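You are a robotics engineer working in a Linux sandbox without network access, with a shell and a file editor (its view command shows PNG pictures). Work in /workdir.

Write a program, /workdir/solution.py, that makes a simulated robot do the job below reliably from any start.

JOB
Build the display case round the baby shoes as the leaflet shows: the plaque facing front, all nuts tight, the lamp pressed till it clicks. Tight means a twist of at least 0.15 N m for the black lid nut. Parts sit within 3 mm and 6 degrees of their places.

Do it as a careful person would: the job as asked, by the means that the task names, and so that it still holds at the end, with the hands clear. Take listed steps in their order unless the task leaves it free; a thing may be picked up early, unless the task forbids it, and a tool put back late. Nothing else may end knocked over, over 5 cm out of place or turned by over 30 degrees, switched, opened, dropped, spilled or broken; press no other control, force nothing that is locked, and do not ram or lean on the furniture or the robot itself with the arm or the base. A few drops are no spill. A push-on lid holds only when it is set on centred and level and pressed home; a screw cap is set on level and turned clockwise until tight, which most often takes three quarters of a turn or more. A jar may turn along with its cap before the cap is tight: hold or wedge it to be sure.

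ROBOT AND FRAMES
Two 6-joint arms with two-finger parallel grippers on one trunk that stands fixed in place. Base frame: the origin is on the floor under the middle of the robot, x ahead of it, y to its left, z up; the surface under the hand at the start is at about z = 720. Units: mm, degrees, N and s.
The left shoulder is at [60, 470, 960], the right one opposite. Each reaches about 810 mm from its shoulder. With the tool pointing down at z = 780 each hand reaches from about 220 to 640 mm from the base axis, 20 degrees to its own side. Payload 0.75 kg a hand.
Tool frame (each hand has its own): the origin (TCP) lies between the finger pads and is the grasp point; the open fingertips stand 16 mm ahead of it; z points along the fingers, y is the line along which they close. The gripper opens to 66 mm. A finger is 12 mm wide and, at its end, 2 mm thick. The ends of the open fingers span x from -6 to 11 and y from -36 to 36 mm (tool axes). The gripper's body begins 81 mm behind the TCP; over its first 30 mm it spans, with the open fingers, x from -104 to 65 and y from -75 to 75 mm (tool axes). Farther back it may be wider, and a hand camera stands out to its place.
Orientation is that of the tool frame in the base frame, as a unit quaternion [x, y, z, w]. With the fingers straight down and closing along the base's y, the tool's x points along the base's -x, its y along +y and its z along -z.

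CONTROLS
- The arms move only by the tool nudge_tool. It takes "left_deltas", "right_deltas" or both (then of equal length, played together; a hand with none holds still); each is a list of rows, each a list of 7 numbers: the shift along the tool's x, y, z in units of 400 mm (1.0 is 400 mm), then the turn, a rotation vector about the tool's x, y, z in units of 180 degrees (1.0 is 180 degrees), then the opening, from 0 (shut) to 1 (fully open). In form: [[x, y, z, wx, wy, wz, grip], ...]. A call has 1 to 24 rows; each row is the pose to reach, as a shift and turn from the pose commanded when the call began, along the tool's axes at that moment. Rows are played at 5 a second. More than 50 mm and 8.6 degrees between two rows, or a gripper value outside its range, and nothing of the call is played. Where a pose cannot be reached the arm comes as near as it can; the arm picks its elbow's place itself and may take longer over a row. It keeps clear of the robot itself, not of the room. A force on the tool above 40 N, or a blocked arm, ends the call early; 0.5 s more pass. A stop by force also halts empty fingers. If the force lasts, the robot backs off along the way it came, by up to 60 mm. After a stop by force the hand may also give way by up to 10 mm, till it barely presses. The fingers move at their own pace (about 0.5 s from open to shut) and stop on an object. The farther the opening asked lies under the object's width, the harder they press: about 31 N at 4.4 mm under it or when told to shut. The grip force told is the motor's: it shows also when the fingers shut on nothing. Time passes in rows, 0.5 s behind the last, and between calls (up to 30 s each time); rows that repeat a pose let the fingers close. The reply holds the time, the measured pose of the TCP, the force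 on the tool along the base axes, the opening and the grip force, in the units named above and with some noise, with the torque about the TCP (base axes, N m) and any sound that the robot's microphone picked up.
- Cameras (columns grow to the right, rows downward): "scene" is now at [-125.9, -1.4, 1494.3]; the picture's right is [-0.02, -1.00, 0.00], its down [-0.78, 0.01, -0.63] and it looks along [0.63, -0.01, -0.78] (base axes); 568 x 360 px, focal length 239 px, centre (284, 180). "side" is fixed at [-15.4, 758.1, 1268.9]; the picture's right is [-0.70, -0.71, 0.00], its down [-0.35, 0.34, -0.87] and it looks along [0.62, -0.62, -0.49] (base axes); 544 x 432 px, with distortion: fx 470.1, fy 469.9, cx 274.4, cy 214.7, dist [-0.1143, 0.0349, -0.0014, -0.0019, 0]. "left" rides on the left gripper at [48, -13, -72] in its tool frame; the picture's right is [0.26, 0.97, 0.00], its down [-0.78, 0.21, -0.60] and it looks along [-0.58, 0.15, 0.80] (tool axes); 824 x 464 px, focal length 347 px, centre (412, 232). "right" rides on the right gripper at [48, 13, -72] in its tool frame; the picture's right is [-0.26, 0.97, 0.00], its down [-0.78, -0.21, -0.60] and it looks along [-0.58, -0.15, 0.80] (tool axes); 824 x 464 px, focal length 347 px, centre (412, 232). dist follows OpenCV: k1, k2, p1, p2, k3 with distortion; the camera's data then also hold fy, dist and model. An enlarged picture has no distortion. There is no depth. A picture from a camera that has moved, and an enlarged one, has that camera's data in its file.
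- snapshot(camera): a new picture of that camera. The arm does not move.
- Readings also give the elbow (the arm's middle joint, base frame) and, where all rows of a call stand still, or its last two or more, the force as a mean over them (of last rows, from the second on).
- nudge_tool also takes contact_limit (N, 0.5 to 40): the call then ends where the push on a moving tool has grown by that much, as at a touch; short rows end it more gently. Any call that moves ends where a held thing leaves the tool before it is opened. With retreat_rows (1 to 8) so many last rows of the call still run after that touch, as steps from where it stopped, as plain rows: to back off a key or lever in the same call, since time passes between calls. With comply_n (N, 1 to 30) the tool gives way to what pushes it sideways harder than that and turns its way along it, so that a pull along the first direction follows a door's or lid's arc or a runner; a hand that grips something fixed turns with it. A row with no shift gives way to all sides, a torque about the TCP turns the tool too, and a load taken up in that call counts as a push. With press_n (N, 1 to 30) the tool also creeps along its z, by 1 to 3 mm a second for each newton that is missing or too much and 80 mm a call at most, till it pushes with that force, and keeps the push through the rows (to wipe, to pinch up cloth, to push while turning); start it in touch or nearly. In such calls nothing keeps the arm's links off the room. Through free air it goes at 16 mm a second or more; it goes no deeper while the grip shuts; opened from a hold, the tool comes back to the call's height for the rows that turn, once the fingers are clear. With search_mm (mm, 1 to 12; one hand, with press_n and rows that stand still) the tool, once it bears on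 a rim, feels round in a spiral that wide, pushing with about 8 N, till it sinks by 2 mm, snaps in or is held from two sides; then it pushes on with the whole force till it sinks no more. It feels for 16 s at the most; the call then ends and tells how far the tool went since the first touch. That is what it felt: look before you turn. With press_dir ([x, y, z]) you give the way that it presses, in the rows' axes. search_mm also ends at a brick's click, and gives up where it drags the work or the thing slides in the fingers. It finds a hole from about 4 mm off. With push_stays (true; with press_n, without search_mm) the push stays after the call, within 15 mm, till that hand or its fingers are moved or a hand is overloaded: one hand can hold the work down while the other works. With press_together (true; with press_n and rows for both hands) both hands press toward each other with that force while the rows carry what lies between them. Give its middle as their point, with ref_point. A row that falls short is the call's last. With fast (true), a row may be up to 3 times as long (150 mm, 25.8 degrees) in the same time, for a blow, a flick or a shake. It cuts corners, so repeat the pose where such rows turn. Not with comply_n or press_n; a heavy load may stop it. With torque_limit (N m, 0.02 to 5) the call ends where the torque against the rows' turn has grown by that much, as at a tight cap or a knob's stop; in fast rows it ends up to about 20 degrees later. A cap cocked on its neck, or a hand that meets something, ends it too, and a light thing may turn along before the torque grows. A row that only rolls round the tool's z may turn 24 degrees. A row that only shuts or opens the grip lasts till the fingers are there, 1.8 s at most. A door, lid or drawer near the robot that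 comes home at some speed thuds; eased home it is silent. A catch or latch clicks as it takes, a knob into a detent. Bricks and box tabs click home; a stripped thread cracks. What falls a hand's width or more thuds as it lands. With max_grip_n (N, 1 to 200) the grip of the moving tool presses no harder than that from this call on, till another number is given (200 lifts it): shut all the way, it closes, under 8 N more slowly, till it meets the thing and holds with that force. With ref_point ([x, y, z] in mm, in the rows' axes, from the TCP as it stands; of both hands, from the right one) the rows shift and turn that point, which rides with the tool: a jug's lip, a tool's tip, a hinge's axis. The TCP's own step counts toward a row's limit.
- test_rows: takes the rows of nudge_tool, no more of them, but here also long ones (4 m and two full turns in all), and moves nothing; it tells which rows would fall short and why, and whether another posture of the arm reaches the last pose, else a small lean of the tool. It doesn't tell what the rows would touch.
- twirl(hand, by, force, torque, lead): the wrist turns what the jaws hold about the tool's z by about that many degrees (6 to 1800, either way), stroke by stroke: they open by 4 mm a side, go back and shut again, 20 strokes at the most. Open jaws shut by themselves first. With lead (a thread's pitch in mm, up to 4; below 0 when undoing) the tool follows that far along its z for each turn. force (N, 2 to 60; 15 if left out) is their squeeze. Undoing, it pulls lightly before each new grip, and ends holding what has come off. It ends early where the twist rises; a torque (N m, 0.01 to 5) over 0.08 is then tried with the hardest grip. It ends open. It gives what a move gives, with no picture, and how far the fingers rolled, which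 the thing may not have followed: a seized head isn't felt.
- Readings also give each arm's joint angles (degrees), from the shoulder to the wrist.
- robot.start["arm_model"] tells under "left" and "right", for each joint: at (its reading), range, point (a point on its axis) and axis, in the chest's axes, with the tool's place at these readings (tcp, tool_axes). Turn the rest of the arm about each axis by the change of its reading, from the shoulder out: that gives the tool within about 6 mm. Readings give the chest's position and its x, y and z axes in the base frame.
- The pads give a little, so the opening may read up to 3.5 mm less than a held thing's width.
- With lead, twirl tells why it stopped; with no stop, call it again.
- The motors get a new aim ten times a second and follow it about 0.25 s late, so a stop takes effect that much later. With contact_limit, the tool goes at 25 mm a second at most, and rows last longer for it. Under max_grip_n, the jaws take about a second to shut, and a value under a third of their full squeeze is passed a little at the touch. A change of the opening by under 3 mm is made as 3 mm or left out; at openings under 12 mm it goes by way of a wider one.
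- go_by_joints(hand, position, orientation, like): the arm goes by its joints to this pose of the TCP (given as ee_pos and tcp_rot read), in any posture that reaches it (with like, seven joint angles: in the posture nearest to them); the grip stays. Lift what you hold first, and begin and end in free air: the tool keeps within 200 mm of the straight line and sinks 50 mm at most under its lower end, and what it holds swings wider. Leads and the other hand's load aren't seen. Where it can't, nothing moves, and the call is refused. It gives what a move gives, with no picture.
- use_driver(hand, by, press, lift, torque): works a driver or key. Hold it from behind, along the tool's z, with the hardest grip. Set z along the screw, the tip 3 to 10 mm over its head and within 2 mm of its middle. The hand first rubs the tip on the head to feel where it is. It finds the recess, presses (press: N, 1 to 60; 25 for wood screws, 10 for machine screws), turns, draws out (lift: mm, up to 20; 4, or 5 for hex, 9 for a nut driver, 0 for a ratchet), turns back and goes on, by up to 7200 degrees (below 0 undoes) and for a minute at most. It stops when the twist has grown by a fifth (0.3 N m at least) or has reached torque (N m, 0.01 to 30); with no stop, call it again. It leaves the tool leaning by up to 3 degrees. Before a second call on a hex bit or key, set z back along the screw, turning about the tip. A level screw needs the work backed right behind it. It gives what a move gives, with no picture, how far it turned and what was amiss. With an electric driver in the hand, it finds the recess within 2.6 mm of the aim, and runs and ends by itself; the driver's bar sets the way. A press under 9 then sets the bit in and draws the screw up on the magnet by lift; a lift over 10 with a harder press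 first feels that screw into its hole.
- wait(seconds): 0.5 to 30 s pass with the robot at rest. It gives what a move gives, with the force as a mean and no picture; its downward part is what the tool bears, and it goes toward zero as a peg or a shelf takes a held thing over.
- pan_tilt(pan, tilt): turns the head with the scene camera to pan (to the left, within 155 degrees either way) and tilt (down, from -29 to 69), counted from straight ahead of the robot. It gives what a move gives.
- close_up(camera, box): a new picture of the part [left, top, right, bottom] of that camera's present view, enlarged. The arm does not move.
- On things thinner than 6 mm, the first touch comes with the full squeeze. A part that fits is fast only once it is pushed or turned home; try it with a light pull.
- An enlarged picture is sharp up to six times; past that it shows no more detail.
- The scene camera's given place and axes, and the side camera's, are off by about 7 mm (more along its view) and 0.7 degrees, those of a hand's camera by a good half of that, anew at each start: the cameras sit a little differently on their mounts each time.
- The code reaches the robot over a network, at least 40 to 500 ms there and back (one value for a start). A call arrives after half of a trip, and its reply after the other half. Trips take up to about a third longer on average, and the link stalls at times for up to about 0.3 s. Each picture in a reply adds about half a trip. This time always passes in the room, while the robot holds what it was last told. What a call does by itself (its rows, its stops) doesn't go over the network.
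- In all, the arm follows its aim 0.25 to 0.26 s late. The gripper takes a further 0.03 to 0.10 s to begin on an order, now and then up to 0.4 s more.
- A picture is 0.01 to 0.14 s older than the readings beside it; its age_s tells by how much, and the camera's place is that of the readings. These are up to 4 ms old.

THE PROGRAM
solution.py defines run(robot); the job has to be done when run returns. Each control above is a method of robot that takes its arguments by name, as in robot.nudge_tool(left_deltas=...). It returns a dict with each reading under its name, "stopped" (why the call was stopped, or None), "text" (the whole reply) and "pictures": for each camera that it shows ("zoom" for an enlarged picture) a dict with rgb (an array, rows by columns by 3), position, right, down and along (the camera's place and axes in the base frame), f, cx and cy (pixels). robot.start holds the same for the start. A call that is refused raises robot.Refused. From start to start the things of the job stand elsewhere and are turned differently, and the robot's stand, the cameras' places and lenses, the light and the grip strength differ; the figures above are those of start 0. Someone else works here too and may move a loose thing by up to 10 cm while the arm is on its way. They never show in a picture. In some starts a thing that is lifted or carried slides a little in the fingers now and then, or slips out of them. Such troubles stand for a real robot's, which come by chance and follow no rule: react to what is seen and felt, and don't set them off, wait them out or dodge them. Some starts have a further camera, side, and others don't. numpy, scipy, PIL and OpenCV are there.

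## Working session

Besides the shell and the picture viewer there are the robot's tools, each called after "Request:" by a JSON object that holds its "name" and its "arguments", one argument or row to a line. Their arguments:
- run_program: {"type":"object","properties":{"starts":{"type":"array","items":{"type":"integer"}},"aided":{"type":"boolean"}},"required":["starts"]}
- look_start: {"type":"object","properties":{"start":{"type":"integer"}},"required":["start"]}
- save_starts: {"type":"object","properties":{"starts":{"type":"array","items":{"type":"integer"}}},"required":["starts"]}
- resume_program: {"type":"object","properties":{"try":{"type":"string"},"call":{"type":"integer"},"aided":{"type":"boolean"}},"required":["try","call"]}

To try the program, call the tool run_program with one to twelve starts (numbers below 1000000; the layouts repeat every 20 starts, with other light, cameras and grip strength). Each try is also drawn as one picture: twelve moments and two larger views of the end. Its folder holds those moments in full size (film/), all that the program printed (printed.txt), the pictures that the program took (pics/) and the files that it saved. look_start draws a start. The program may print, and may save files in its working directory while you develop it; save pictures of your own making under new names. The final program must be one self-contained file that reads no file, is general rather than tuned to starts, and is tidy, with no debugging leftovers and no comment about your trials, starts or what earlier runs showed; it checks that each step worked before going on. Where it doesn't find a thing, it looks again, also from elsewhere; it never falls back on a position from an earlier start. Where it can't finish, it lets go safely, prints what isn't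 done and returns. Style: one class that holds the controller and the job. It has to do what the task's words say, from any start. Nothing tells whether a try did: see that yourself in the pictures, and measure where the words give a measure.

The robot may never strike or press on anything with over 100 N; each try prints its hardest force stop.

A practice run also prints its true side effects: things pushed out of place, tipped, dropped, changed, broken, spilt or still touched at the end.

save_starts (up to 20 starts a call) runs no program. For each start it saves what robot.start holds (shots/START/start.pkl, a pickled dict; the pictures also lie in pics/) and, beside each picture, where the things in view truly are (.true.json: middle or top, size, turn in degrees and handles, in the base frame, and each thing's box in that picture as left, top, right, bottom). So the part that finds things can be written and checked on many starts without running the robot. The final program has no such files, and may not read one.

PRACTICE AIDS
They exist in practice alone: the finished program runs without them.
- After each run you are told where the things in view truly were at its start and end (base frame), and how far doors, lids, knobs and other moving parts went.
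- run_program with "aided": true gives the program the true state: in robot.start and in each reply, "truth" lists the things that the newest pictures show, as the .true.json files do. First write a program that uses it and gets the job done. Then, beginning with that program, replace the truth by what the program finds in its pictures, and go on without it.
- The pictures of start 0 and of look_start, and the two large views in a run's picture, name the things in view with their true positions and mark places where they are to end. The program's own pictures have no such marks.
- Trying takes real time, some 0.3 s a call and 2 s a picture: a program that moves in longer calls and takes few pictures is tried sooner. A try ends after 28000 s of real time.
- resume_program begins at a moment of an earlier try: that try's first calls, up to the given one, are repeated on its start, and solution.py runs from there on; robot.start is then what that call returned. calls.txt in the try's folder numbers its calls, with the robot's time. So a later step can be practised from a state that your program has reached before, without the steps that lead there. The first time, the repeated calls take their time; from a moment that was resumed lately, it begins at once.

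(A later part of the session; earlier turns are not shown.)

Request:
{"name": "run_program", "arguments": {
  "starts": [364,365,366,367,368,369,370,371,372,373,374,375]
}}

```text
start 364: the program ran to its end; ended at 1777 s after 1211 calls; force stops 0; side effects: none; picture: runs/033_start364/film.png
truly, at the start (base frame, mm): baby shoe middle [403.0, -185.0, 754.0], turned -90.0 degrees; baby shoe middle [325.0, -185.0, 754.0], turned -90.0 degrees; cedar cube middle [345.0, -338.0, 742.0], turned 73.0 degrees; brass plaque middle [398.0, -315.0, 746.0], turned -90.0 degrees; grooved corner post middle [545.0, 140.0, 771.0], turned -90.0 degrees; grooved corner post middle [545.0, 80.0, 771.0], turned -90.0 degrees; grooved corner post middle [545.0, 20.0, 771.0], turned -90.0 degrees; grooved corner post middle [545.0, -40.0, 771.0], turned -90.0 degrees; green back panel middle [568.0, -220.0, 768.0], turned -90.0 degrees; long clear pane middle [533.0, -220.0, 768.0], turned -90.0 degrees; short clear pane middle [498.0, -220.0, 768.0], turned -90.0 degrees; short clear pane middle [463.0, -220.0, 768.0], turned -90.0 degrees; clear case lid middle [478.0, 330.0, 751.0], turned -90.0 degrees; black lid nut middle [328.0, 442.0, 736.0], turned -90.0 degrees; black lid nut middle [328.0, 389.0, 736.0], turned -90.0 degrees; black lid nut middle [313.0, 333.0, 736.0], turned 171.0 degrees
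truly, at the end (base frame, mm): baby shoe middle [366.0, 77.0, 772.0], turned -90.0 degrees; baby shoe middle [428.0, 77.0, 772.0], turned -89.0 degrees; cedar cube middle [425.0, -21.0, 756.0], turned -90.0 degrees; brass plaque middle [362.0, -21.0, 760.0], turned -90.0 degrees; grooved corner post middle [467.0, 156.0, 788.0], turned 90.0 degrees; grooved corner post middle [328.0, -55.0, 788.0], turned -179.0 degrees; grooved corner post middle [327.0, 155.0, 788.0], turned 90.0 degrees; grooved corner post middle [468.0, -54.0, 788.0], turned -90.0 degrees; green back panel middle [467.0, 51.0, 790.0], turned -90.0 degrees; long clear pane middle [328.0, 50.0, 790.0], turned 90.0 degrees; short clear pane middle [399.0, -54.0, 790.0], turned 0.0 degrees; short clear pane middle [397.0, 156.0, 790.0], turned -179.0 degrees; clear case lid middle [398.0, 50.0, 837.0], turned -90.0 degrees; black lid nut middle [327.0, 155.0, 839.0], turned -160.0 degrees; black lid nut middle [328.0, -55.0, 839.0], turned 37.0 degrees; black lid nut middle [468.0, -54.0, 839.0], turned -78.0 degrees
Setback: the shoe does not sit in its place.
Setback: the shoe does not sit in its place.
Setback: the right arm does not reach that far.
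The display case is built.

start 365: the program ran to its end; ended at 1676 s after 1078 calls; force stops 0; side effects: none; picture: runs/033_start365/film.png
truly, at the start (base frame, mm): baby shoe middle [403.0, -235.0, 754.0], turned -90.0 degrees; baby shoe middle [325.0, -235.0, 754.0], turned -90.0 degrees; cedar cube middle [453.0, -402.0, 742.0], turned 21.0 degrees; brass plaque middle [398.0, -365.0, 746.0], turned -90.0 degrees; grooved corner post middle [545.0, 90.0, 771.0], turned -90.0 degrees; grooved corner post middle [545.0, 30.0, 771.0], turned -90.0 degrees; grooved corner post middle [545.0, -30.0, 771.0], turned -90.0 degrees; grooved corner post middle [545.0, -90.0, 771.0], turned -90.0 degrees; green back panel middle [568.0, -270.0, 768.0], turned -90.0 degrees; long clear pane middle [533.0, -270.0, 768.0], turned -90.0 degrees; short clear pane middle [498.0, -270.0, 768.0], turned -90.0 degrees; short clear pane middle [463.0, -270.0, 768.0], turned -90.0 degrees; clear case lid middle [478.0, 280.0, 751.0], turned -90.0 degrees; black lid nut middle [325.0, 373.0, 736.0], turned -90.0 degrees; black lid nut middle [328.0, 339.0, 736.0], turned -90.0 degrees; black lid nut middle [322.0, 300.0, 736.0], turned -135.0 degrees
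truly, at the end (base frame, mm): baby shoe middle [364.0, 27.0, 772.0], turned -90.0 degrees; baby shoe middle [427.0, 28.0, 772.0], turned -90.0 degrees; cedar cube middle [423.0, -70.0, 756.0], turned 90.0 degrees; brass plaque middle [359.0, -70.0, 760.0], turned -90.0 degrees; grooved corner post middle [466.0, 106.0, 788.0], turned 180.0 degrees; grooved corner post middle [326.0, 106.0, 788.0], turned 92.0 degrees; grooved corner post middle [325.0, -105.0, 788.0], turned 180.0 degrees; grooved corner post middle [465.0, -105.0, 788.0], turned 0.0 degrees; green back panel middle [465.0, 0.0, 790.0], turned -90.0 degrees; long clear pane middle [326.0, 1.0, 790.0], turned -90.0 degrees; short clear pane middle [396.0, -104.0, 790.0], turned -180.0 degrees; short clear pane middle [396.0, 106.0, 790.0], turned 0.0 degrees; clear case lid middle [396.0, 0.0, 837.0], turned 90.0 degrees; black lid nut middle [326.0, 106.0, 839.0], turned -164.0 degrees; black lid nut middle [326.0, -104.0, 839.0], turned 65.0 degrees; black lid nut middle [466.0, -104.0, 839.0], turned -58.0 degrees
The display case is built.

start 366: the program ran to its end; ended at 1875 s after 1252 calls; force stops 0; side effects: none; picture: runs/033_start366/film.png
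truly, at the start (base frame, mm): baby shoe middle [453.0, -285.0, 754.0], turned -90.0 degrees; baby shoe middle [375.0, -285.0, 754.0], turned -90.0 degrees; cedar cube middle [577.0, -454.0, 742.0], turned -31.0 degrees; brass plaque middle [448.0, -415.0, 746.0], turned -90.0 degrees; grooved corner post middle [595.0, 40.0, 771.0], turned -90.0 degrees; grooved corner post middle [595.0, -20.0, 771.0], turned -90.0 degrees; grooved corner post middle [595.0, -80.0, 771.0], turned -90.0 degrees; grooved corner post middle [595.0, -140.0, 771.0], turned -90.0 degrees; green back panel middle [618.0, -320.0, 768.0], turned -90.0 degrees; long clear pane middle [583.0, -320.0, 768.0], turned -90.0 degrees; short clear pane middle [548.0, -320.0, 768.0], turned -90.0 degrees; short clear pane middle [513.0, -320.0, 768.0], turned -90.0 degrees; clear case lid middle [528.0, 230.0, 751.0], turned -90.0 degrees; black lid nut middle [378.0, 342.0, 736.0], turned -90.0 degrees; black lid nut middle [378.0, 289.0, 736.0], turned -90.0 degrees; black lid nut middle [380.0, 223.0, 736.0], turned 134.0 degrees
truly, at the end (base frame, mm): baby shoe middle [415.0, -23.0, 772.0], turned -91.0 degrees; baby shoe middle [478.0, -23.0, 772.0], turned -91.0 degrees; cedar cube middle [473.0, -122.0, 756.0], turned -90.0 degrees; brass plaque middle [409.0, -121.0, 760.0], turned -91.0 degrees; grooved corner post middle [517.0, 54.0, 788.0], turned 179.0 degrees; grooved corner post middle [377.0, 56.0, 788.0], turned -1.0 degrees; grooved corner post middle [375.0, -154.0, 788.0], turned 89.0 degrees; grooved corner post middle [515.0, -156.0, 788.0], turned -2.0 degrees; green back panel middle [516.0, -51.0, 790.0], turned -90.0 degrees; long clear pane middle [377.0, -48.0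, 790.0], turned -91.0 degrees; short clear pane middle [446.0, -154.0, 790.0], turned 179.0 degrees; short clear pane middle [448.0, 55.0, 790.0], turned 179.0 degrees; clear case lid middle [447.0, -51.0, 837.0], turned -91.0 degrees; black lid nut middle [517.0, 54.0, 839.0], turned 64.0 degrees; black lid nut middle [515.0, -156.0, 839.0], turned -28.0 degrees; black lid nut middle [375.0, -154.0, 839.0], turned -113.0 degrees
Setback: the post does not go in.
Setback: the post is not where it was.
The display case is built.

start 367: the program ran to its end; ended at 1437 s after 1084 calls; force stops 0; side effects: none; picture: runs/033_start367/film.png
truly, at the start (base frame, mm): baby shoe middle [353.0, -185.0, 754.0], turned -90.0 degrees; baby shoe middle [275.0, -185.0, 754.0], turned -90.0 degrees; cedar cube middle [290.0, -386.0, 736.0], turned 158.0 degrees; brass plaque middle [348.0, -315.0, 746.0], turned -90.0 degrees; grooved corner post middle [495.0, 140.0, 771.0], turned -90.0 degrees; grooved corner post middle [495.0, 80.0, 771.0], turned -90.0 degrees; grooved corner post middle [495.0, 20.0, 771.0], turned -90.0 degrees; grooved corner post middle [495.0, -40.0, 771.0], turned -90.0 degrees; green back panel middle [518.0, -220.0, 768.0], turned -90.0 degrees; long clear pane middle [483.0, -220.0, 768.0], turned -90.0 degrees; short clear pane middle [448.0, -220.0, 768.0], turned -90.0 degrees; short clear pane middle [413.0, -220.0, 768.0], turned -90.0 degrees; clear case lid middle [428.0, 330.0, 751.0], turned -90.0 degrees; black lid nut middle [288.0, 454.0, 736.0], turned 76.0 degrees; black lid nut middle [278.0, 389.0, 736.0], turned -90.0 degrees; black lid nut middle [276.0, 349.0, 736.0], turned 57.0 degrees
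truly, at the end (base frame, mm): baby shoe middle [316.0, 78.0, 772.0], turned -90.0 degrees; baby shoe middle [381.0, 77.0, 772.0], turned -91.0 degrees; cedar cube middle [375.0, -20.0, 756.0], turned -90.0 degrees; brass plaque middle [311.0, -20.0, 760.0], turned -90.0 degrees; grooved corner post middle [419.0, 155.0, 788.0], turned -90.0 degrees; grooved corner post middle [277.0, -54.0, 788.0], turned 179.0 degrees; grooved corner post middle [279.0, 156.0, 788.0], turned 89.0 degrees; grooved corner post middle [417.0, -55.0, 788.0], turned -91.0 degrees; green back panel middle [418.0, 50.0, 790.0], turned 89.0 degrees; long clear pane middle [278.0, 51.0, 790.0], turned -90.0 degrees; short clear pane middle [347.0, -54.0, 790.0], turned 180.0 degrees; short clear pane middle [350.0, 155.0, 790.0], turned 180.0 degrees; clear case lid middle [348.0, 51.0, 837.0], turned -90.0 degrees; black lid nut middle [279.0, 156.0, 839.0], turned -18.0 degrees; black lid nut middle [277.0, -54.0, 839.0], turned -47.0 degrees; black lid nut middle [417.0, -55.0, 839.0], turned 145.0 degrees
Setback: the shoe is not where it was.
The display case is built.

start 368: the program ran to its end; ended at 1648 s after 1131 calls; force stops 0; side effects: none; picture: runs/033_start368/film.png
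truly, at the start (base frame, mm): baby shoe middle [453.0, -235.0, 754.0], turned -90.0 degrees; baby shoe middle [375.0, -235.0, 754.0], turned -90.0 degrees; cedar cube middle [365.0, -439.0, 732.0], turned -27.0 degrees; brass plaque middle [448.0, -365.0, 746.0], turned -90.0 degrees; grooved corner post middle [595.0, 90.0, 771.0], turned -90.0 degrees; grooved corner post middle [595.0, 30.0, 771.0], turned -90.0 degrees; grooved corner post middle [595.0, -30.0, 771.0], turned -90.0 degrees; grooved corner post middle [595.0, -90.0, 771.0], turned -90.0 degrees; green back panel middle [618.0, -270.0, 768.0], turned -90.0 degrees; long clear pane middle [583.0, -270.0, 768.0], turned -90.0 degrees; short clear pane middle [548.0, -270.0, 768.0], turned -90.0 degrees; short clear pane middle [513.0, -270.0, 768.0], turned -90.0 degrees; clear case lid middle [528.0, 280.0, 751.0], turned -90.0 degrees; black lid nut middle [378.0, 392.0, 736.0], turned -90.0 degrees; black lid nut middle [378.0, 339.0, 736.0], turned -90.0 degrees; black lid nut middle [378.0, 286.0, 736.0], turned -90.0 degrees
truly, at the end (base frame, mm): baby shoe middle [417.0, 26.0, 772.0], turned -90.0 degrees; baby shoe middle [481.0, 27.0, 772.0], turned -90.0 degrees; cedar cube middle [476.0, -71.0, 756.0], turned -90.0 degrees; brass plaque middle [412.0, -71.0, 760.0], turned -90.0 degrees; grooved corner post middle [518.0, 105.0, 788.0], turned 180.0 degrees; grooved corner post middle [378.0, -105.0, 788.0], turned 180.0 degrees; grooved corner post middle [378.0, 105.0, 788.0], turned 0.0 degrees; grooved corner post middle [518.0, -105.0, 788.0], turned 0.0 degrees; green back panel middle [518.0, 0.0, 790.0], turned -90.0 degrees; long clear pane middle [378.0, 0.0, 790.0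], turned -90.0 degrees; short clear pane middle [447.0, -105.0, 790.0], turned 180.0 degrees; short clear pane middle [449.0, 105.0, 790.0], turned 0.0 degrees; clear case lid middle [448.0, 0.0, 837.0], turned 90.0 degrees; black lid nut middle [518.0, 105.0, 839.0], turned 59.0 degrees; black lid nut middle [378.0, 105.0, 839.0], turned -139.0 degrees; black lid nut middle [377.0, -105.0, 839.0], turned 41.0 degrees
Setback: the shoe slipped out of the fingers.
Setback: the shoe does not sit in its place.
The display case is built.

start 369: the program ran to its end; ended at 1603 s after 1108 calls; force stops 0; side effects: none; picture: runs/033_start369/film.png
truly, at the start (base frame, mm): baby shoe middle [353.0, -235.0, 754.0], turned -90.0 degrees; baby shoe middle [275.0, -235.0, 754.0], turned -90.0 degrees; cedar cube middle [448.0, -407.0, 742.0], turned -135.0 degrees; brass plaque middle [348.0, -365.0, 746.0], turned -90.0 degrees; grooved corner post middle [495.0, 90.0, 771.0], turned -90.0 degrees; grooved corner post middle [495.0, 30.0, 771.0], turned -90.0 degrees; grooved corner post middle [495.0, -30.0, 771.0], turned -90.0 degrees; grooved corner post middle [495.0, -90.0, 771.0], turned -90.0 degrees; green back panel middle [518.0, -270.0, 768.0], turned -90.0 degrees; long clear pane middle [483.0, -270.0, 768.0], turned -90.0 degrees; short clear pane middle [448.0, -270.0, 768.0], turned -90.0 degrees; short clear pane middle [413.0, -270.0, 768.0], turned -90.0 degrees; clear case lid middle [428.0, 280.0, 751.0], turned -90.0 degrees; black lid nut middle [278.0, 392.0, 736.0], turned -90.0 degrees; black lid nut middle [278.0, 339.0, 736.0], turned -90.0 degrees; black lid nut middle [280.0, 299.0, 736.0], turned -177.0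 degrees
truly, at the end (base frame, mm): baby shoe middle [316.0, 28.0, 772.0], turned -89.0 degrees; baby shoe middle [379.0, 28.0, 772.0], turned -91.0 degrees; cedar cube middle [374.0, -71.0, 756.0], turned -90.0 degrees; brass plaque middle [310.0, -70.0, 760.0], turned -91.0 degrees; grooved corner post middle [418.0, 105.0, 788.0], turned 90.0 degrees; grooved corner post middle [278.0, 106.0, 788.0], turned 90.0 degrees; grooved corner post middle [276.0, -104.0, 788.0], turned 90.0 degrees; grooved corner post middle [416.0, -105.0, 788.0], turned 89.0 degrees; green back panel middle [417.0, 1.0, 790.0], turned 89.0 degrees; long clear pane middle [277.0, 1.0, 790.0], turned -91.0 degrees; short clear pane middle [347.0, -104.0, 790.0], turned 180.0 degrees; short clear pane middle [349.0, 105.0, 790.0], turned 180.0 degrees; clear case lid middle [347.0, 1.0, 837.0], turned -91.0 degrees; black lid nut middle [416.0, -105.0, 839.0], turned 0.0 degrees; black lid nut middle [278.0, 106.0, 839.0], turned -170.0 degrees; black lid nut middle [276.0, -104.0, 839.0], turned -76.0 degrees
Setback: the shoe is not where it was.
The display case is built.

start 370: the program ran to its end; ended at 1624 s after 1079 calls; force stops 0; side effects: none; picture: runs/033_start370/film.png
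truly, at the start (base frame, mm): baby shoe middle [403.0, -185.0, 754.0], turned -90.0 degrees; baby shoe middle [325.0, -185.0, 754.0], turned -90.0 degrees; cedar cube middle [464.0, -97.0, 742.0], turned -174.0 degrees; brass plaque middle [398.0, -315.0, 746.0], turned -90.0 degrees; grooved corner post middle [545.0, 140.0, 771.0], turned -90.0 degrees; grooved corner post middle [545.0, 80.0, 771.0], turned -90.0 degrees; grooved corner post middle [545.0, 20.0, 771.0], turned -90.0 degrees; grooved corner post middle [545.0, -40.0, 771.0], turned -90.0 degrees; green back panel middle [568.0, -220.0, 768.0], turned -90.0 degrees; long clear pane middle [533.0, -220.0, 768.0], turned -90.0 degrees; short clear pane middle [498.0, -220.0, 768.0], turned -90.0 degrees; short clear pane middle [463.0, -220.0, 768.0], turned -90.0 degrees; clear case lid middle [478.0, 330.0, 751.0], turned -90.0 degrees; black lid nut middle [346.0, 428.0, 736.0], turned -22.0 degrees; black lid nut middle [328.0, 389.0, 736.0], turned -90.0 degrees; black lid nut middle [330.0, 346.0, 736.0], turned -11.0 degrees
truly, at the end (base frame, mm): baby shoe middle [366.0, 78.0, 772.0], turned -90.0 degrees; baby shoe middle [429.0, 79.0, 772.0], turned -90.0 degrees; cedar cube middle [426.0, -20.0, 756.0], turned 91.0 degrees; brass plaque middle [362.0, -21.0, 760.0], turned -89.0 degrees; grooved corner post middle [469.0, -53.0, 788.0], turned -90.0 degrees; grooved corner post middle [467.0, 157.0, 788.0], turned 0.0 degrees; grooved corner post middle [327.0, 155.0, 788.0], turned 91.0 degrees; grooved corner post middle [329.0, -55.0, 788.0], turned -90.0 degrees; green back panel middle [468.0, 52.0, 790.0], turned -90.0 degrees; long clear pane middle [328.0, 50.0, 790.0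], turned 90.0 degrees; short clear pane middle [399.0, -54.0, 790.0], turned -179.0 degrees; short clear pane middle [397.0, 156.0, 790.0], turned -179.0 degrees; clear case lid middle [398.0, 52.0, 837.0], turned -89.0 degrees; black lid nut middle [467.0, 157.0, 839.0], turned -84.0 degrees; black lid nut middle [328.0, -55.0, 839.0], turned -45.0 degrees; black lid nut middle [468.0, -53.0, 839.0], turned 93.0 degrees
Setback: the post slipped out of the fingers.
The display case is built.

start 371: the program ran to its end; ended at 1651 s after 1116 calls; force stops 0; side effects: none; picture: runs/033_start371/film.png
truly, at the start (base frame, mm): baby shoe middle [403.0, -235.0, 754.0], turned -90.0 degrees; baby shoe middle [325.0, -235.0, 754.0], turned -90.0 degrees; cedar cube middle [421.0, -451.0, 732.0], turned 123.0 degrees; brass plaque middle [398.0, -365.0, 746.0], turned -90.0 degrees; grooved corner post middle [545.0, 90.0, 771.0], turned -90.0 degrees; grooved corner post middle [545.0, 30.0, 771.0], turned -90.0 degrees; grooved corner post middle [545.0, -30.0, 771.0], turned -90.0 degrees; grooved corner post middle [545.0, -90.0, 771.0], turned -90.0 degrees; green back panel middle [568.0, -270.0, 768.0], turned -90.0 degrees; long clear pane middle [533.0, -270.0, 768.0], turned -90.0 degrees; short clear pane middle [498.0, -270.0, 768.0], turned -90.0 degrees; short clear pane middle [463.0, -270.0, 768.0], turned -90.0 degrees; clear case lid middle [478.0, 280.0, 751.0], turned -90.0 degrees; black lid nut middle [328.0, 392.0, 736.0], turned -90.0 degrees; black lid nut middle [319.0, 329.0, 736.0], turned -155.0 degrees; black lid nut middle [328.0, 286.0, 736.0], turned -90.0 degrees
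truly, at the end (base frame, mm): baby shoe middle [365.0, 26.0, 772.0], turned -90.0 degrees; baby shoe middle [429.0, 27.0, 772.0], turned -90.0 degrees; cedar cube middle [425.0, -70.0, 756.0], turned -140.0 degrees; brass plaque middle [361.0, -71.0, 760.0], turned -90.0 degrees; grooved corner post middle [468.0, 104.0, 788.0], turned 179.0 degrees; grooved corner post middle [327.0, 105.0, 788.0], turned 90.0 degrees; grooved corner post middle [327.0, -104.0, 788.0], turned 90.0 degrees; grooved corner post middle [466.0, -105.0, 788.0], turned -1.0 degrees; green back panel middle [467.0, 0.0, 790.0], turned -90.0 degrees; long clear pane middle [327.0, 0.0, 790.0], turned -90.0 degrees; short clear pane middle [397.0, -104.0, 790.0], turned 180.0 degrees; short clear pane middle [397.0, 105.0, 790.0], turned 180.0 degrees; clear case lid middle [398.0, -1.0, 837.0], turned -90.0 degrees; black lid nut middle [466.0, -105.0, 839.0], turned 40.0 degrees; black lid nut middle [467.0, 105.0, 839.0], turned 150.0 degrees; black lid nut middle [326.0, -105.0, 839.0], turned 35.0 degrees
The display case is built.

start 372: the program ran to its end; ended at 230 s after 129 calls; force stops 0; side effects: none; picture: runs/033_start372/film.png
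truly, at the start (base frame, mm): baby shoe middle [453.0, -135.0, 754.0], turned -90.0 degrees; baby shoe middle [375.0, -135.0, 754.0], turned -90.0 degrees; cedar cube middle [407.0, -296.0, 742.0], turned 34.0 degrees; brass plaque middle [448.0, -265.0, 746.0], turned -90.0 degrees; grooved corner post middle [595.0, 190.0, 771.0], turned -90.0 degrees; grooved corner post middle [595.0, 130.0, 771.0], turned -90.0 degrees; grooved corner post middle [595.0, 70.0, 771.0], turned -90.0 degrees; grooved corner post middle [595.0, 10.0, 771.0], turned -90.0 degrees; green back panel middle [618.0, -170.0, 768.0], turned -90.0 degrees; long clear pane middle [583.0, -170.0, 768.0], turned -90.0 degrees; short clear pane middle [548.0, -170.0, 768.0], turned -90.0 degrees; short clear pane middle [513.0, -170.0, 768.0], turned -90.0 degrees; clear case lid middle [528.0, 380.0, 751.0], turned -90.0 degrees; black lid nut middle [378.0, 492.0, 736.0], turned -90.0 degrees; black lid nut middle [394.0, 453.0, 736.0], turned -144.0 degrees; black lid nut middle [378.0, 386.0, 736.0], turned -90.0 degrees
truly, at the end (base frame, mm): baby shoe middle [453.0, -135.0, 754.0], turned -90.0 degrees; baby shoe middle [399.0, -180.0, 754.0], turned -91.0 degrees; cedar cube middle [407.0, -296.0, 742.0], turned 34.0 degrees; brass plaque middle [448.0, -265.0, 746.0], turned -90.0 degrees; grooved corner post middle [595.0, 190.0, 771.0], turned -90.0 degrees; grooved corner post middle [595.0, 130.0, 771.0], turned -90.0 degrees; grooved corner post middle [595.0, 70.0, 771.0], turned -90.0 degrees; grooved corner post middle [595.0, 10.0, 771.0], turned -90.0 degrees; green back panel middle [618.0, -170.0, 768.0], turned -90.0 degrees; long clear pane middle [583.0,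 -170.0, 768.0], turned -90.0 degrees; short clear pane middle [548.0, -170.0, 768.0], turned -90.0 degrees; short clear pane middle [513.0, -170.0, 768.0], turned -90.0 degrees; clear case lid middle [528.0, 380.0, 751.0], turned -90.0 degrees; black lid nut middle [378.0, 492.0, 736.0], turned -90.0 degrees; black lid nut middle [394.0, 453.0, 736.0], turned -144.0 degrees; black lid nut middle [378.0, 386.0, 736.0], turned -90.0 degrees
Setback: the shoe is not where it was.
Setback: no shoe is found within reach.
Setback: no shoe is found within reach.
Setback: no shoe is found within reach.
Setback: no shoe is found within reach.
Setback: no shoe is found within reach.
Setback: no shoe is found within reach.
Setback: no shoe is found within reach.
Giving up: no shoe is found within reach.
Not done: shoe, shoe, cube, plaque, post, post, post, post, green panel, short pane, short pane, long pane, lid, nut, nut, nut, nut, lamp.

start 373: the program ran to its end; ended at 1948 s after 1123 calls; force stops 0; side effects: none; picture: runs/033_start373/film.png
truly, at the start (base frame, mm): baby shoe middle [403.0, -285.0, 754.0], turned -90.0 degrees; baby shoe middle [325.0, -285.0, 754.0], turned -90.0 degrees; cedar cube middle [313.0, -444.0, 742.0], turned 100.0 degrees; brass plaque middle [398.0, -415.0, 746.0], turned -90.0 degrees; grooved corner post middle [545.0, 40.0, 771.0], turned -90.0 degrees; grooved corner post middle [545.0, -20.0, 771.0], turned -90.0 degrees; grooved corner post middle [545.0, -80.0, 771.0], turned -90.0 degrees; grooved corner post middle [545.0, -140.0, 771.0], turned -90.0 degrees; green back panel middle [568.0, -320.0, 768.0], turned -90.0 degrees; long clear pane middle [533.0, -320.0, 768.0], turned -90.0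 degrees; short clear pane middle [498.0, -320.0, 768.0], turned -90.0 degrees; short clear pane middle [463.0, -320.0, 768.0], turned -90.0 degrees; clear case lid middle [478.0, 230.0, 751.0], turned -90.0 degrees; black lid nut middle [328.0, 342.0, 736.0], turned -90.0 degrees; black lid nut middle [328.0, 289.0, 736.0], turned -90.0 degrees; black lid nut middle [311.0, 237.0, 736.0], turned -135.0 degrees
truly, at the end (base frame, mm): baby shoe middle [364.0, -22.0, 772.0], turned -90.0 degrees; baby shoe middle [429.0, -21.0, 772.0], turned -90.0 degrees; cedar cube middle [424.0, -120.0, 756.0], turned 180.0 degrees; brass plaque middle [360.0, -120.0, 760.0], turned -90.0 degrees; grooved corner post middle [467.0, 56.0, 788.0], turned -90.0 degrees; grooved corner post middle [326.0, 57.0, 788.0], turned -90.0 degrees; grooved corner post middle [326.0, -154.0, 788.0], turned 180.0 degrees; grooved corner post middle [466.0, -153.0, 788.0], turned 90.0 degrees; green back panel middle [467.0, -49.0, 790.0], turned -90.0 degrees; long clear pane middle [327.0, -48.0, 790.0], turned -90.0 degrees; short clear pane middle [397.0, -153.0, 790.0], turned -180.0 degrees; short clear pane middle [397.0, 57.0, 790.0], turned -180.0 degrees; clear case lid middle [396.0, -48.0, 837.0], turned 90.0 degrees; black lid nut middle [466.0, 56.0, 839.0], turned 1.0 degrees; black lid nut middle [326.0, -154.0, 839.0], turned 3.0 degrees; black lid nut middle [466.0, -154.0, 839.0], turned 153.0 degrees
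Setback: the shoe is not where it was.
The display case is built.

start 374: the program ran to its end; ended at 1488 s after 1129 calls; force stops 0; side effects: none; picture: runs/033_start374/film.png
truly, at the start (base frame, mm): baby shoe middle [403.0, -335.0, 754.0], turned -90.0 degrees; baby shoe middle [325.0, -335.0, 754.0], turned -90.0 degrees; cedar cube middle [361.0, -462.0, 742.0], turned 31.0 degrees; brass plaque middle [398.0, -465.0, 746.0], turned -90.0 degrees; grooved corner post middle [545.0, -10.0, 771.0], turned -90.0 degrees; grooved corner post middle [545.0, -70.0, 771.0], turned -90.0 degrees; grooved corner post middle [545.0, -130.0, 771.0], turned -90.0 degrees; grooved corner post middle [545.0, -190.0, 771.0], turned -90.0 degrees; green back panel middle [568.0, -370.0, 768.0], turned -90.0 degrees; long clear pane middle [533.0, -370.0, 768.0], turned -90.0 degrees; short clear pane middle [498.0, -370.0, 768.0], turned -90.0 degrees; short clear pane middle [463.0, -370.0, 768.0], turned -90.0 degrees; clear case lid middle [478.0, 180.0, 751.0], turned -90.0 degrees; black lid nut middle [328.0, 292.0, 736.0], turned -90.0 degrees; black lid nut middle [328.0, 239.0, 736.0], turned -90.0 degrees; black lid nut middle [328.0, 186.0, 736.0], turned -90.0 degrees
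truly, at the end (base frame, mm): baby shoe middle [363.0, -72.0, 772.0], turned -89.0 degrees; baby shoe middle [427.0, -72.0, 772.0], turned -89.0 degrees; cedar cube middle [424.0, -170.0, 756.0], turned 1.0 degrees; brass plaque middle [360.0, -171.0, 760.0], turned -90.0 degrees; grooved corner post middle [324.0, 5.0, 788.0], turned -89.0 degrees; grooved corner post middle [326.0, -205.0, 788.0], turned 180.0 degrees; grooved corner post middle [464.0, 6.0, 788.0], turned -89.0 degrees; grooved corner post middle [466.0, -203.0, 788.0], turned -88.0 degrees; green back panel middle [465.0, -98.0, 790.0], turned -89.0 degrees; long clear pane middle [325.0, -99.0, 790.0], turned -89.0 degrees; short clear pane middle [397.0, -204.0, 790.0], turned -179.0 degrees; short clear pane middle [394.0, 6.0, 790.0], turned 0.0 degrees; clear case lid middle [396.0, -99.0, 837.0], turned -89.0 degrees; black lid nut middle [464.0, 7.0, 839.0], turned -9.0 degrees; black lid nut middle [324.0, 5.0, 839.0], turned -133.0 degrees; black lid nut middle [326.0, -205.0, 839.0], turned -101.0 degrees
Setback: the shoe does not sit in its place.
The display case is built.

start 375: the program ran to its end; ended at 1635 s after 1074 calls; force stops 0; side effects: none; picture: runs/033_start375/film.png
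truly, at the start (base frame, mm): baby shoe middle [403.0, -235.0, 754.0], turned -90.0 degrees; baby shoe middle [325.0, -235.0, 754.0], turned -90.0 degrees; cedar cube middle [365.0, -339.0, 742.0], turned 3.0 degrees; brass plaque middle [398.0, -365.0, 746.0], turned -90.0 degrees; grooved corner post middle [545.0, 90.0, 771.0], turned -90.0 degrees; grooved corner post middle [545.0, 30.0, 771.0], turned -90.0 degrees; grooved corner post middle [545.0, -30.0, 771.0], turned -90.0 degrees; grooved corner post middle [545.0, -90.0, 771.0], turned -90.0 degrees; green back panel middle [568.0, -270.0, 768.0], turned -90.0 degrees; long clear pane middle [533.0, -270.0, 768.0], turned -90.0 degrees; short clear pane middle [498.0, -270.0, 768.0], turned -90.0 degrees; short clear pane middle [463.0, -270.0, 768.0], turned -90.0 degrees; clear case lid middle [478.0, 280.0, 751.0], turned -90.0 degrees; black lid nut middle [328.0, 392.0, 736.0], turned -90.0 degrees; black lid nut middle [328.0, 339.0, 736.0], turned -90.0 degrees; black lid nut middle [328.0, 286.0, 736.0], turned -90.0 degrees
truly, at the end (base frame, mm): baby shoe middle [366.0, 28.0, 772.0], turned -90.0 degrees; baby shoe middle [428.0, 26.0, 772.0], turned -91.0 degrees; cedar cube middle [423.0, -72.0, 756.0], turned 89.0 degrees; brass plaque middle [360.0, -70.0, 760.0], turned -91.0 degrees; grooved corner post middle [468.0, 104.0, 788.0], turned 180.0 degrees; grooved corner post middle [328.0, 106.0, 788.0], turned -1.0 degrees; grooved corner post middle [325.0, -104.0, 788.0], turned 89.0 degrees; grooved corner post middle [465.0, -106.0, 788.0], turned -1.0 degrees; green back panel middle [467.0, 0.0, 790.0], turned -91.0 degrees; long clear pane middle [327.0, 2.0, 790.0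], turned -91.0 degrees; short clear pane middle [395.0, -104.0, 790.0], turned 179.0 degrees; short clear pane middle [398.0, 105.0, 790.0], turned 179.0 degrees; clear case lid middle [397.0, -1.0, 837.0], turned -91.0 degrees; black lid nut middle [468.0, 104.0, 839.0], turned -153.0 degrees; black lid nut middle [465.0, -106.0, 839.0], turned -2.0 degrees; black lid nut middle [325.0, -104.0, 839.0], turned 41.0 degrees
The display case is built.
```

```bash
cd /workdir; cat dev/lean.py | head -40; cat dev/tol.py; head -3 dev/end031.txt; cat dev/ends.py; ls runs/033_start372 runs/033_start372/pics | head -80
```

```text
"""python3 dev/lean.py run...: base pose and plaque lean in each head close-up"""
import sys,glob,json,os,cv2,numpy as np
sys.path.insert(0,'/tmp'); from final_a import *
np.set_printoptions(precision=1,suppress=True,linewidth=200)
SH={0:(0,0),1:(-150,-200),2:(-100,0),3:(-50,-100),4:(-100,-50),5:(-100,-100),6:(-50,-150),7:(-150,-50),8:(-50,-100),9:(-150,-100),10:(-100,-50),11:(-100,-100),12:(-50,0),13:(-100,-150),14:(-100,-200),15:(-100,-100),16:(-100,-200),17:(-150,-100),18:(-50,-50),19:(-50,-50)}
body=np.vstack(BASE.body); top=prism(rectangle(40,4),0,32,YELLOWISH)[:4]; top[:,15:18]=BRIGHT; top[:,12:15]=BRIGHT
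for d in sorted(sum([glob.glob(f'runs/{r}*') for r in sys.argv[1:]],[])):
    dx,dy=SH[int(d.split('start')[1])%20]; base=shift(500+dx,100+dy,752); sd=np.array([9,9,9,.8,.8,1.5]); out=[]
    for f in sorted(glob.glob(d+'/pics/*_zoom.png'),key=lambda f:int(os.path.basename(f).split('_')[0])):
        j=json.load(open(f[:-3]+'json'))
        if j['position'][2]<1400 or j['f']<700: continue
        j['rgb']=cv2.imread(f)[...,::-1].copy(); v=as_view(j); to=inverse(v.pose); p=pixels_of(v,base[:3,3])
        if abs(p[0]-284)>130 or abs(p[1]-180)>130: continue
        fit=fit_edges(v,body,to@base,np.diag(sd**2),NOTHING,4.0)
        if fit.match<0.4:
            fit=fit_edges(v,body,to@base,np.diag(np.array([6,6,1,.2,.2,3])**2),NOTHING,4.0)
            if fit.match<0.45: continue
        base=v.pose@fit.pose; sd=np.array([2.5,2.5,.3,.05,.05,1.2])
        pf=fit_edges(v,top,fit.pose@shift(-36,-71,-8)@spin(Z,-90),np.diag(np.array([.7,2.5,.1,.05,.1,.5])**2),NOTHING,6.0)
        if pf.match>0.55: out.append((int(os.path.basename(f).split('_')[0]),pf.step[1],yaw_of(base)))
    print(d[5:],' '.join(f'{n}:{s:.1f}' for n,s,_ in out[:4]),'...',' '.join(f'{np.median([o[1] for o in part]):.1f}' for part in np.array_split(np.array(out),10) if len(part)) if out else '','yaw %.1f'%yaw_of(base),flush=True)
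"""rows: start; shoes x2 (x y z turn); cube; plaque; posts x4"""
import numpy as np,sys
def go(name,v):
    v=np.array(v,float).reshape(-1,4); posts=v[4:8,:2]; c=posts.mean(0); d=posts-c
    ref=np.sign(d)*[70,105]; yaw=np.arctan2(np.sum(ref[:,0]*d[:,1]-ref[:,1]*d[:,0]),np.sum(ref*d))
    R=np.array([[np.cos(yaw),np.sin(yaw)],[-np.sin(yaw),np.cos(yaw)]]); out=[]
    for p,place in zip(v[:4],[None,None,(28,-71,756),(-36,-71,760)]):
        r=R@(p[:2]-c)
        if place is None: place=(32*np.sign(r[0]),26,772.2)
        e=np.r_[r,p[2]]-place; out.append('(%4.1f %4.1f %4.1f |%3.1f)'%(*e,np.linalg.norm(e)))
    print(name,'yaw %4.1f'%np.degrees(yaw),*out)
for l in open(sys.argv[1]):
    t=l.split(); go(t[0],t[1:])
352 415 126 772 0 481 125 772 0 475 28 756 0 411 29 760 0 517 -6 0 0 518 203 0 0 377 -5 0 0 378 205 0 0
353 365 -23 772 0 429 -23 772 0 423 -122 756 0 359 -121 760 0 469 54 0 0 328 56 0 0 325 -155 0 0 465 -157 0 0
354 362 -71 772 0 426 -69 772 0 423 -168 756 0 360 -169 760 0 323 7 0 0 326 -203 0 0 463 9 0 0 466 -201 0 0
import sys,glob,cv2,numpy as np,os
ims=[]
for d in sorted(glob.glob(f'runs/{sys.argv[1]}_start*')):
    f=max(glob.glob(d+'/pics/*_zoom.png'),key=lambda f:int(os.path.basename(f).split('_')[0]))
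    im=cv2.resize(cv2.imread(f),(568,360)); cv2.putText(im,d[-3:],(4,350),0,.7,(0,255,255),2); ims.append(im)
while len(ims)%3: ims.append(np.zeros_like(ims[0]))
cv2.imwrite(sys.argv[2],np.vstack([np.hstack(ims[i:i+3]) for i in range(0,len(ims),3)]),[1,92])
runs/033_start372:
calls.txt
film
film.png
pics
printed.txt
solution.py

runs/033_start372/pics:
000_left.json
000_left.png
000_right.json
000_right.png
000_scene.json
000_scene.png
000_side.json
000_side.png
002_scene.json
002_scene.png
005_scene.json
005_scene.png
006_zoom.json
006_zoom.png
007_zoom.json
007_zoom.png
008_zoom.json
008_zoom.png
009_zoom.json
009_zoom.png
010_zoom.json
010_zoom.png
011_zoom.json
011_zoom.png
014_left.json
014_left.png
016_left.json
016_left.png
019_left.json
019_left.png
023_left.json
023_left.png
027_right.json
027_right.png
030_right.json
030_right.png
032_right.json
032_right.png
036_right.json
036_right.png
040_right.json
040_right.png
043_right.json
043_right.png
045_zoom.json
045_zoom.png
048_scene.json
048_scene.png
049_zoom.json
049_zoom.png
050_zoom.json
050_zoom.png
051_zoom.json
051_zoom.png
052_zoom.json
052_zoom.png
053_zoom.json
053_zoom.png
054_zoom.json
054_zoom.png
055_zoom.json
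055_zoom.png
057_scene.json
057_scene.png
058_zoom.json
058_zoom.png
059_zoom.json
059_zoom.png
060_zoom.json
060_zoom.png
061_zoom.json
```

View /workdir/runs/033_start372/film.png

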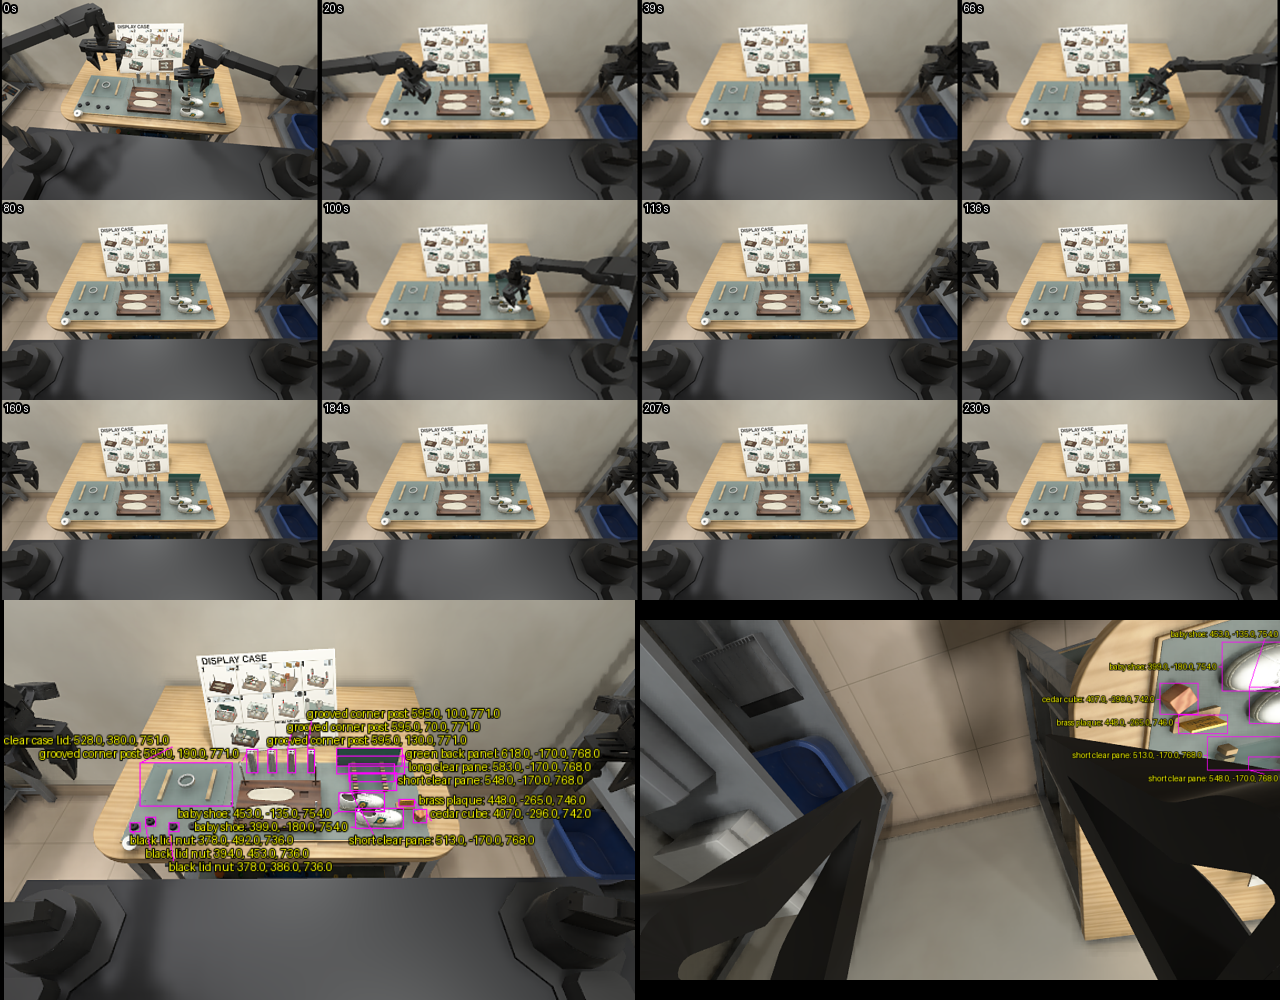

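```bash
cd /workdir && cat dev/test_plan.py; cat /tmp/mc.py; cat dev/r1.py; cut -c1-150 runs/033_start372/calls.txt | sed -n 36,75p
```

```text
import sys,time,glob,pickle
src=''.join(open(f).read() for f in sorted(glob.glob('/workdir/src/[a-h]_*.py'))); exec(compile(src,'sol','exec'))
np.set_printoptions(precision=1,suppress=True,linewidth=200)
start=pickle.load(open('/workdir/shots/0/start.pkl','rb'))
def world(dx,dy):
    j=DisplayCase(Record(start=start)); o=shift(dx,dy)
    def add(k,x,y,z,yaw=-90): t=node(None,o@shift(x,y,z)@spin(Z,yaw),kind=k,known=True,askew=False,home=None,seen=True); j.things.append(t); return t
    j.base=add(BASE,500,100,750,0); j.mat=add(MAT,533.5,100,730,0)
    for x in(425,503): add(SHOE,x,-135,730)
    add(PLAQUE,498,-265,730); add(CUBE,548,-289,730,20)
    for y in(10,70,130,190): add(POST,645,y,730)
    for k,x in((SHORT_PANE,563),(SHORT_PANE,598),(LONG_PANE,633),(PANEL,668)): add(k,x,-170,730)
    add(LID,578,380,742,0)
    for y in(333,386,439,492): add(NUT,428,y,730)
    add(LAMP,420,270,730)
    j.lost=[]; j.stands=[apply(where(t),t.kind.stand_solids) for t in j.things]
    return j
if __name__=='__main__':
  for dx,dy in eval(sys.argv[1]) if sys.argv[1:] else [(0,0),(-50,0),(-50,-50),(-50,-100),(-50,-150),(-100,0),(-100,-50),(-100,-100),(-100,-150),(-100,-200),(-150,-50),(-150,-100),(-150,-200)]:
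    j=world(dx,dy); t0=time.time(); out=[]
    def nm(arm,g,k): return f"{arm.name[0]}{np.degrees(np.arcsin(g[2,0]))*-1:+.0f}{'d' if k is POST and abs(g[0,1]*g[1,1])>.3 else ''}"+(f"@{apply(g,PAD)[0]:.0f}" if abs(apply(g,PAD)[0])>1 else '')
    for step in j.steps:
        for spot in step:
          while True:
            ts=[t for t in j.things if t.kind is spot.kind and t.parent is None]; p=j.plan(ts,spot)
            if not p: out.append(spot.kind.name+':XXXX'); ts[0].parent,ts[0].pose=j.base,spot.seats[0]; spot.thing=ts[0]; break
            out.append(f"{spot.kind.name[:4]}:{nm(p.arm,p.grasp,spot.kind)}{'>'+nm(p.passing.arm,p.passing.grasp,spot.kind) if p.passing else ''}/{p.cost:.0f}")
            if p.spot is spot:
                p.thing.parent,p.thing.pose=j.base,p.seat; spot.thing=p.thing
                if spot.kind is NUT: q=j.turning_plan(spot); out.append('T:XXXX' if q is None else f"T{q.arm.name[0]}{np.degrees(np.arccos(-q.grasps[0][2,2])):.0f}x{len(q.grasps)-1}")
                break
            p.thing.pose=where(j.base)@p.seat; out.append('RELAY')
    print((dx,dy),round(time.time()-t0,1),' '.join(out))
import sys,os,glob,pickle,time
import numpy as np
sys.path.insert(0,'/tmp'); import devsol as S
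class R:
    Refused=Exception
    start=pickle.load(open('/workdir/shots/0/start.pkl','rb'))
os.makedirs('/tmp/mcw',exist_ok=True); os.chdir('/tmp/mcw')
def load(path):
    j=S.Dev(R()); j.load(path)
    for i,st in enumerate(j.stands):
        if len(st)==1 and np.ptp(st[0],axis=0)[1]>140:
            c=st[0].mean(0); j.stands[i]=S.apply(S.shift(c[0],c[1],c[2]+6),S.LID.stand_solids)
    return j
if __name__=='__main__':
    rng=np.random.default_rng(int(sys.argv[1])); kinds=sys.argv[2].split(','); N=int(sys.argv[3])
    runs=sorted(glob.glob('/workdir/runs/031_*'))
    for run in runs:
        cks=sorted(glob.glob(run+'/ck*.pkl'),key=lambda f:int(f.split('ck')[-1][:-4]))
        for ck in cks:
            j=load(ck); spot=next((p for st in j.steps for p in st if not p.done),None)
            if spot is None or spot.kind.name not in kinds: continue
            things=[t for t in j.things if t.parent is None and t.kind is spot.kind]
            if not things or (len(things)>1 and spot.kind.name=='nut'): continue
            t=things[0]; home=t.pose; n=0
            for _ in range(200):
                a=rng.uniform(0,2*np.pi); r=rng.uniform(30,100)
                t.pose=S.shift(r*np.cos(a),r*np.sin(a))@home@S.spin(S.Z,rng.uniform(-20,20))
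                m=j.margins(t.pose[:3,3]).min()
                if t.pose[0,3]<215 or -t.kind.width<m<t.kind.width/2: continue
                t.pose[2,3]=730 if m>0 else 720
                sol=S.apply(S.shift(z=3)@t.pose,t.kind.solids)
                if S.clearance(sol,np.vstack([j.standing()[:0]]+[S.apply(S.where(o),o.kind.solids) for o in j.things if o is not t and o is not j.mat]+j.stands))<3: continue
                t0=time.process_time(); p=S.DisplayCase.plan(j,[t],spot)
                print(run[-3:],spot.kind.name,t.pose[:3,3].round(),j.on_base(t)[:2,3].round(),'NONE' if p is None else f'{p.arm.name} {p.cost:.1f} '+('relay' if p.spot is not spot else ''),f'{time.process_time()-t0:.0f}s',flush=True)
                n+=1
                if n>=N: break
DROPS={
 284:[('plaque',1,25,None,10,(-20,140)),('lid',1,0,None,-12,(4,-3))],
 286:[('shoe',2,20,X,30,(0,0)),('short pane',1,0,None,-14,(0,0))],
 288:[('green panel',1,0,None,-14,(0,8)),('short pane',2,0,None,-20,(0,-14))],
 290:[('plaque',1,-25,None,10,(-10,100)),('long pane',1,0,None,-14,(0,0))],
 291:[('post',2,8,Z,0,(30,-50))],
 296:[('plaque',1,-25,None,10,(-30,80))],
}
def run(robot):
    Dev.drops=DROPS.get(int(os.getcwd().split('start')[-1]) if 'start' in os.getcwd() else 0,())
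    attempt(Dev(robot))
36 74.6 s nudge_tool
37 74.8 s close_up
38 79.8 s nudge_tool
39 80.0 s snapshot
40 80.2 s close_up
41 80.5 s close_up
42 80.8 s close_up
43 81.2 s close_up
44 81.4 s close_up
45 81.7 s close_up
46 88.6 s close_up
47 88.9 s snapshot
48 89.2 s close_up
49 89.5 s close_up
50 89.8 s close_up
51 90.1 s close_up
52 90.4 s close_up
53 90.7 s close_up
54 100.0 s nudge_tool
55 100.2 s snapshot
56 104.3 s nudge_tool
57 104.5 s snapshot
58 109.1 s nudge_tool
59 109.2 s close_up
60 112.9 s nudge_tool
61 113.1 s snapshot
62 113.4 s close_up
63 113.7 s close_up
64 114.0 s close_up
65 114.3 s close_up
66 114.6 s close_up
67 114.9 s close_up
68 123.6 s nudge_tool
69 123.8 s snapshot
70 127.9 s nudge_tool
71 128.1 s snapshot
72 132.3 s nudge_tool
73 132.5 s close_up
74 136.2 s nudge_tool
75 136.4 s snapshot
```

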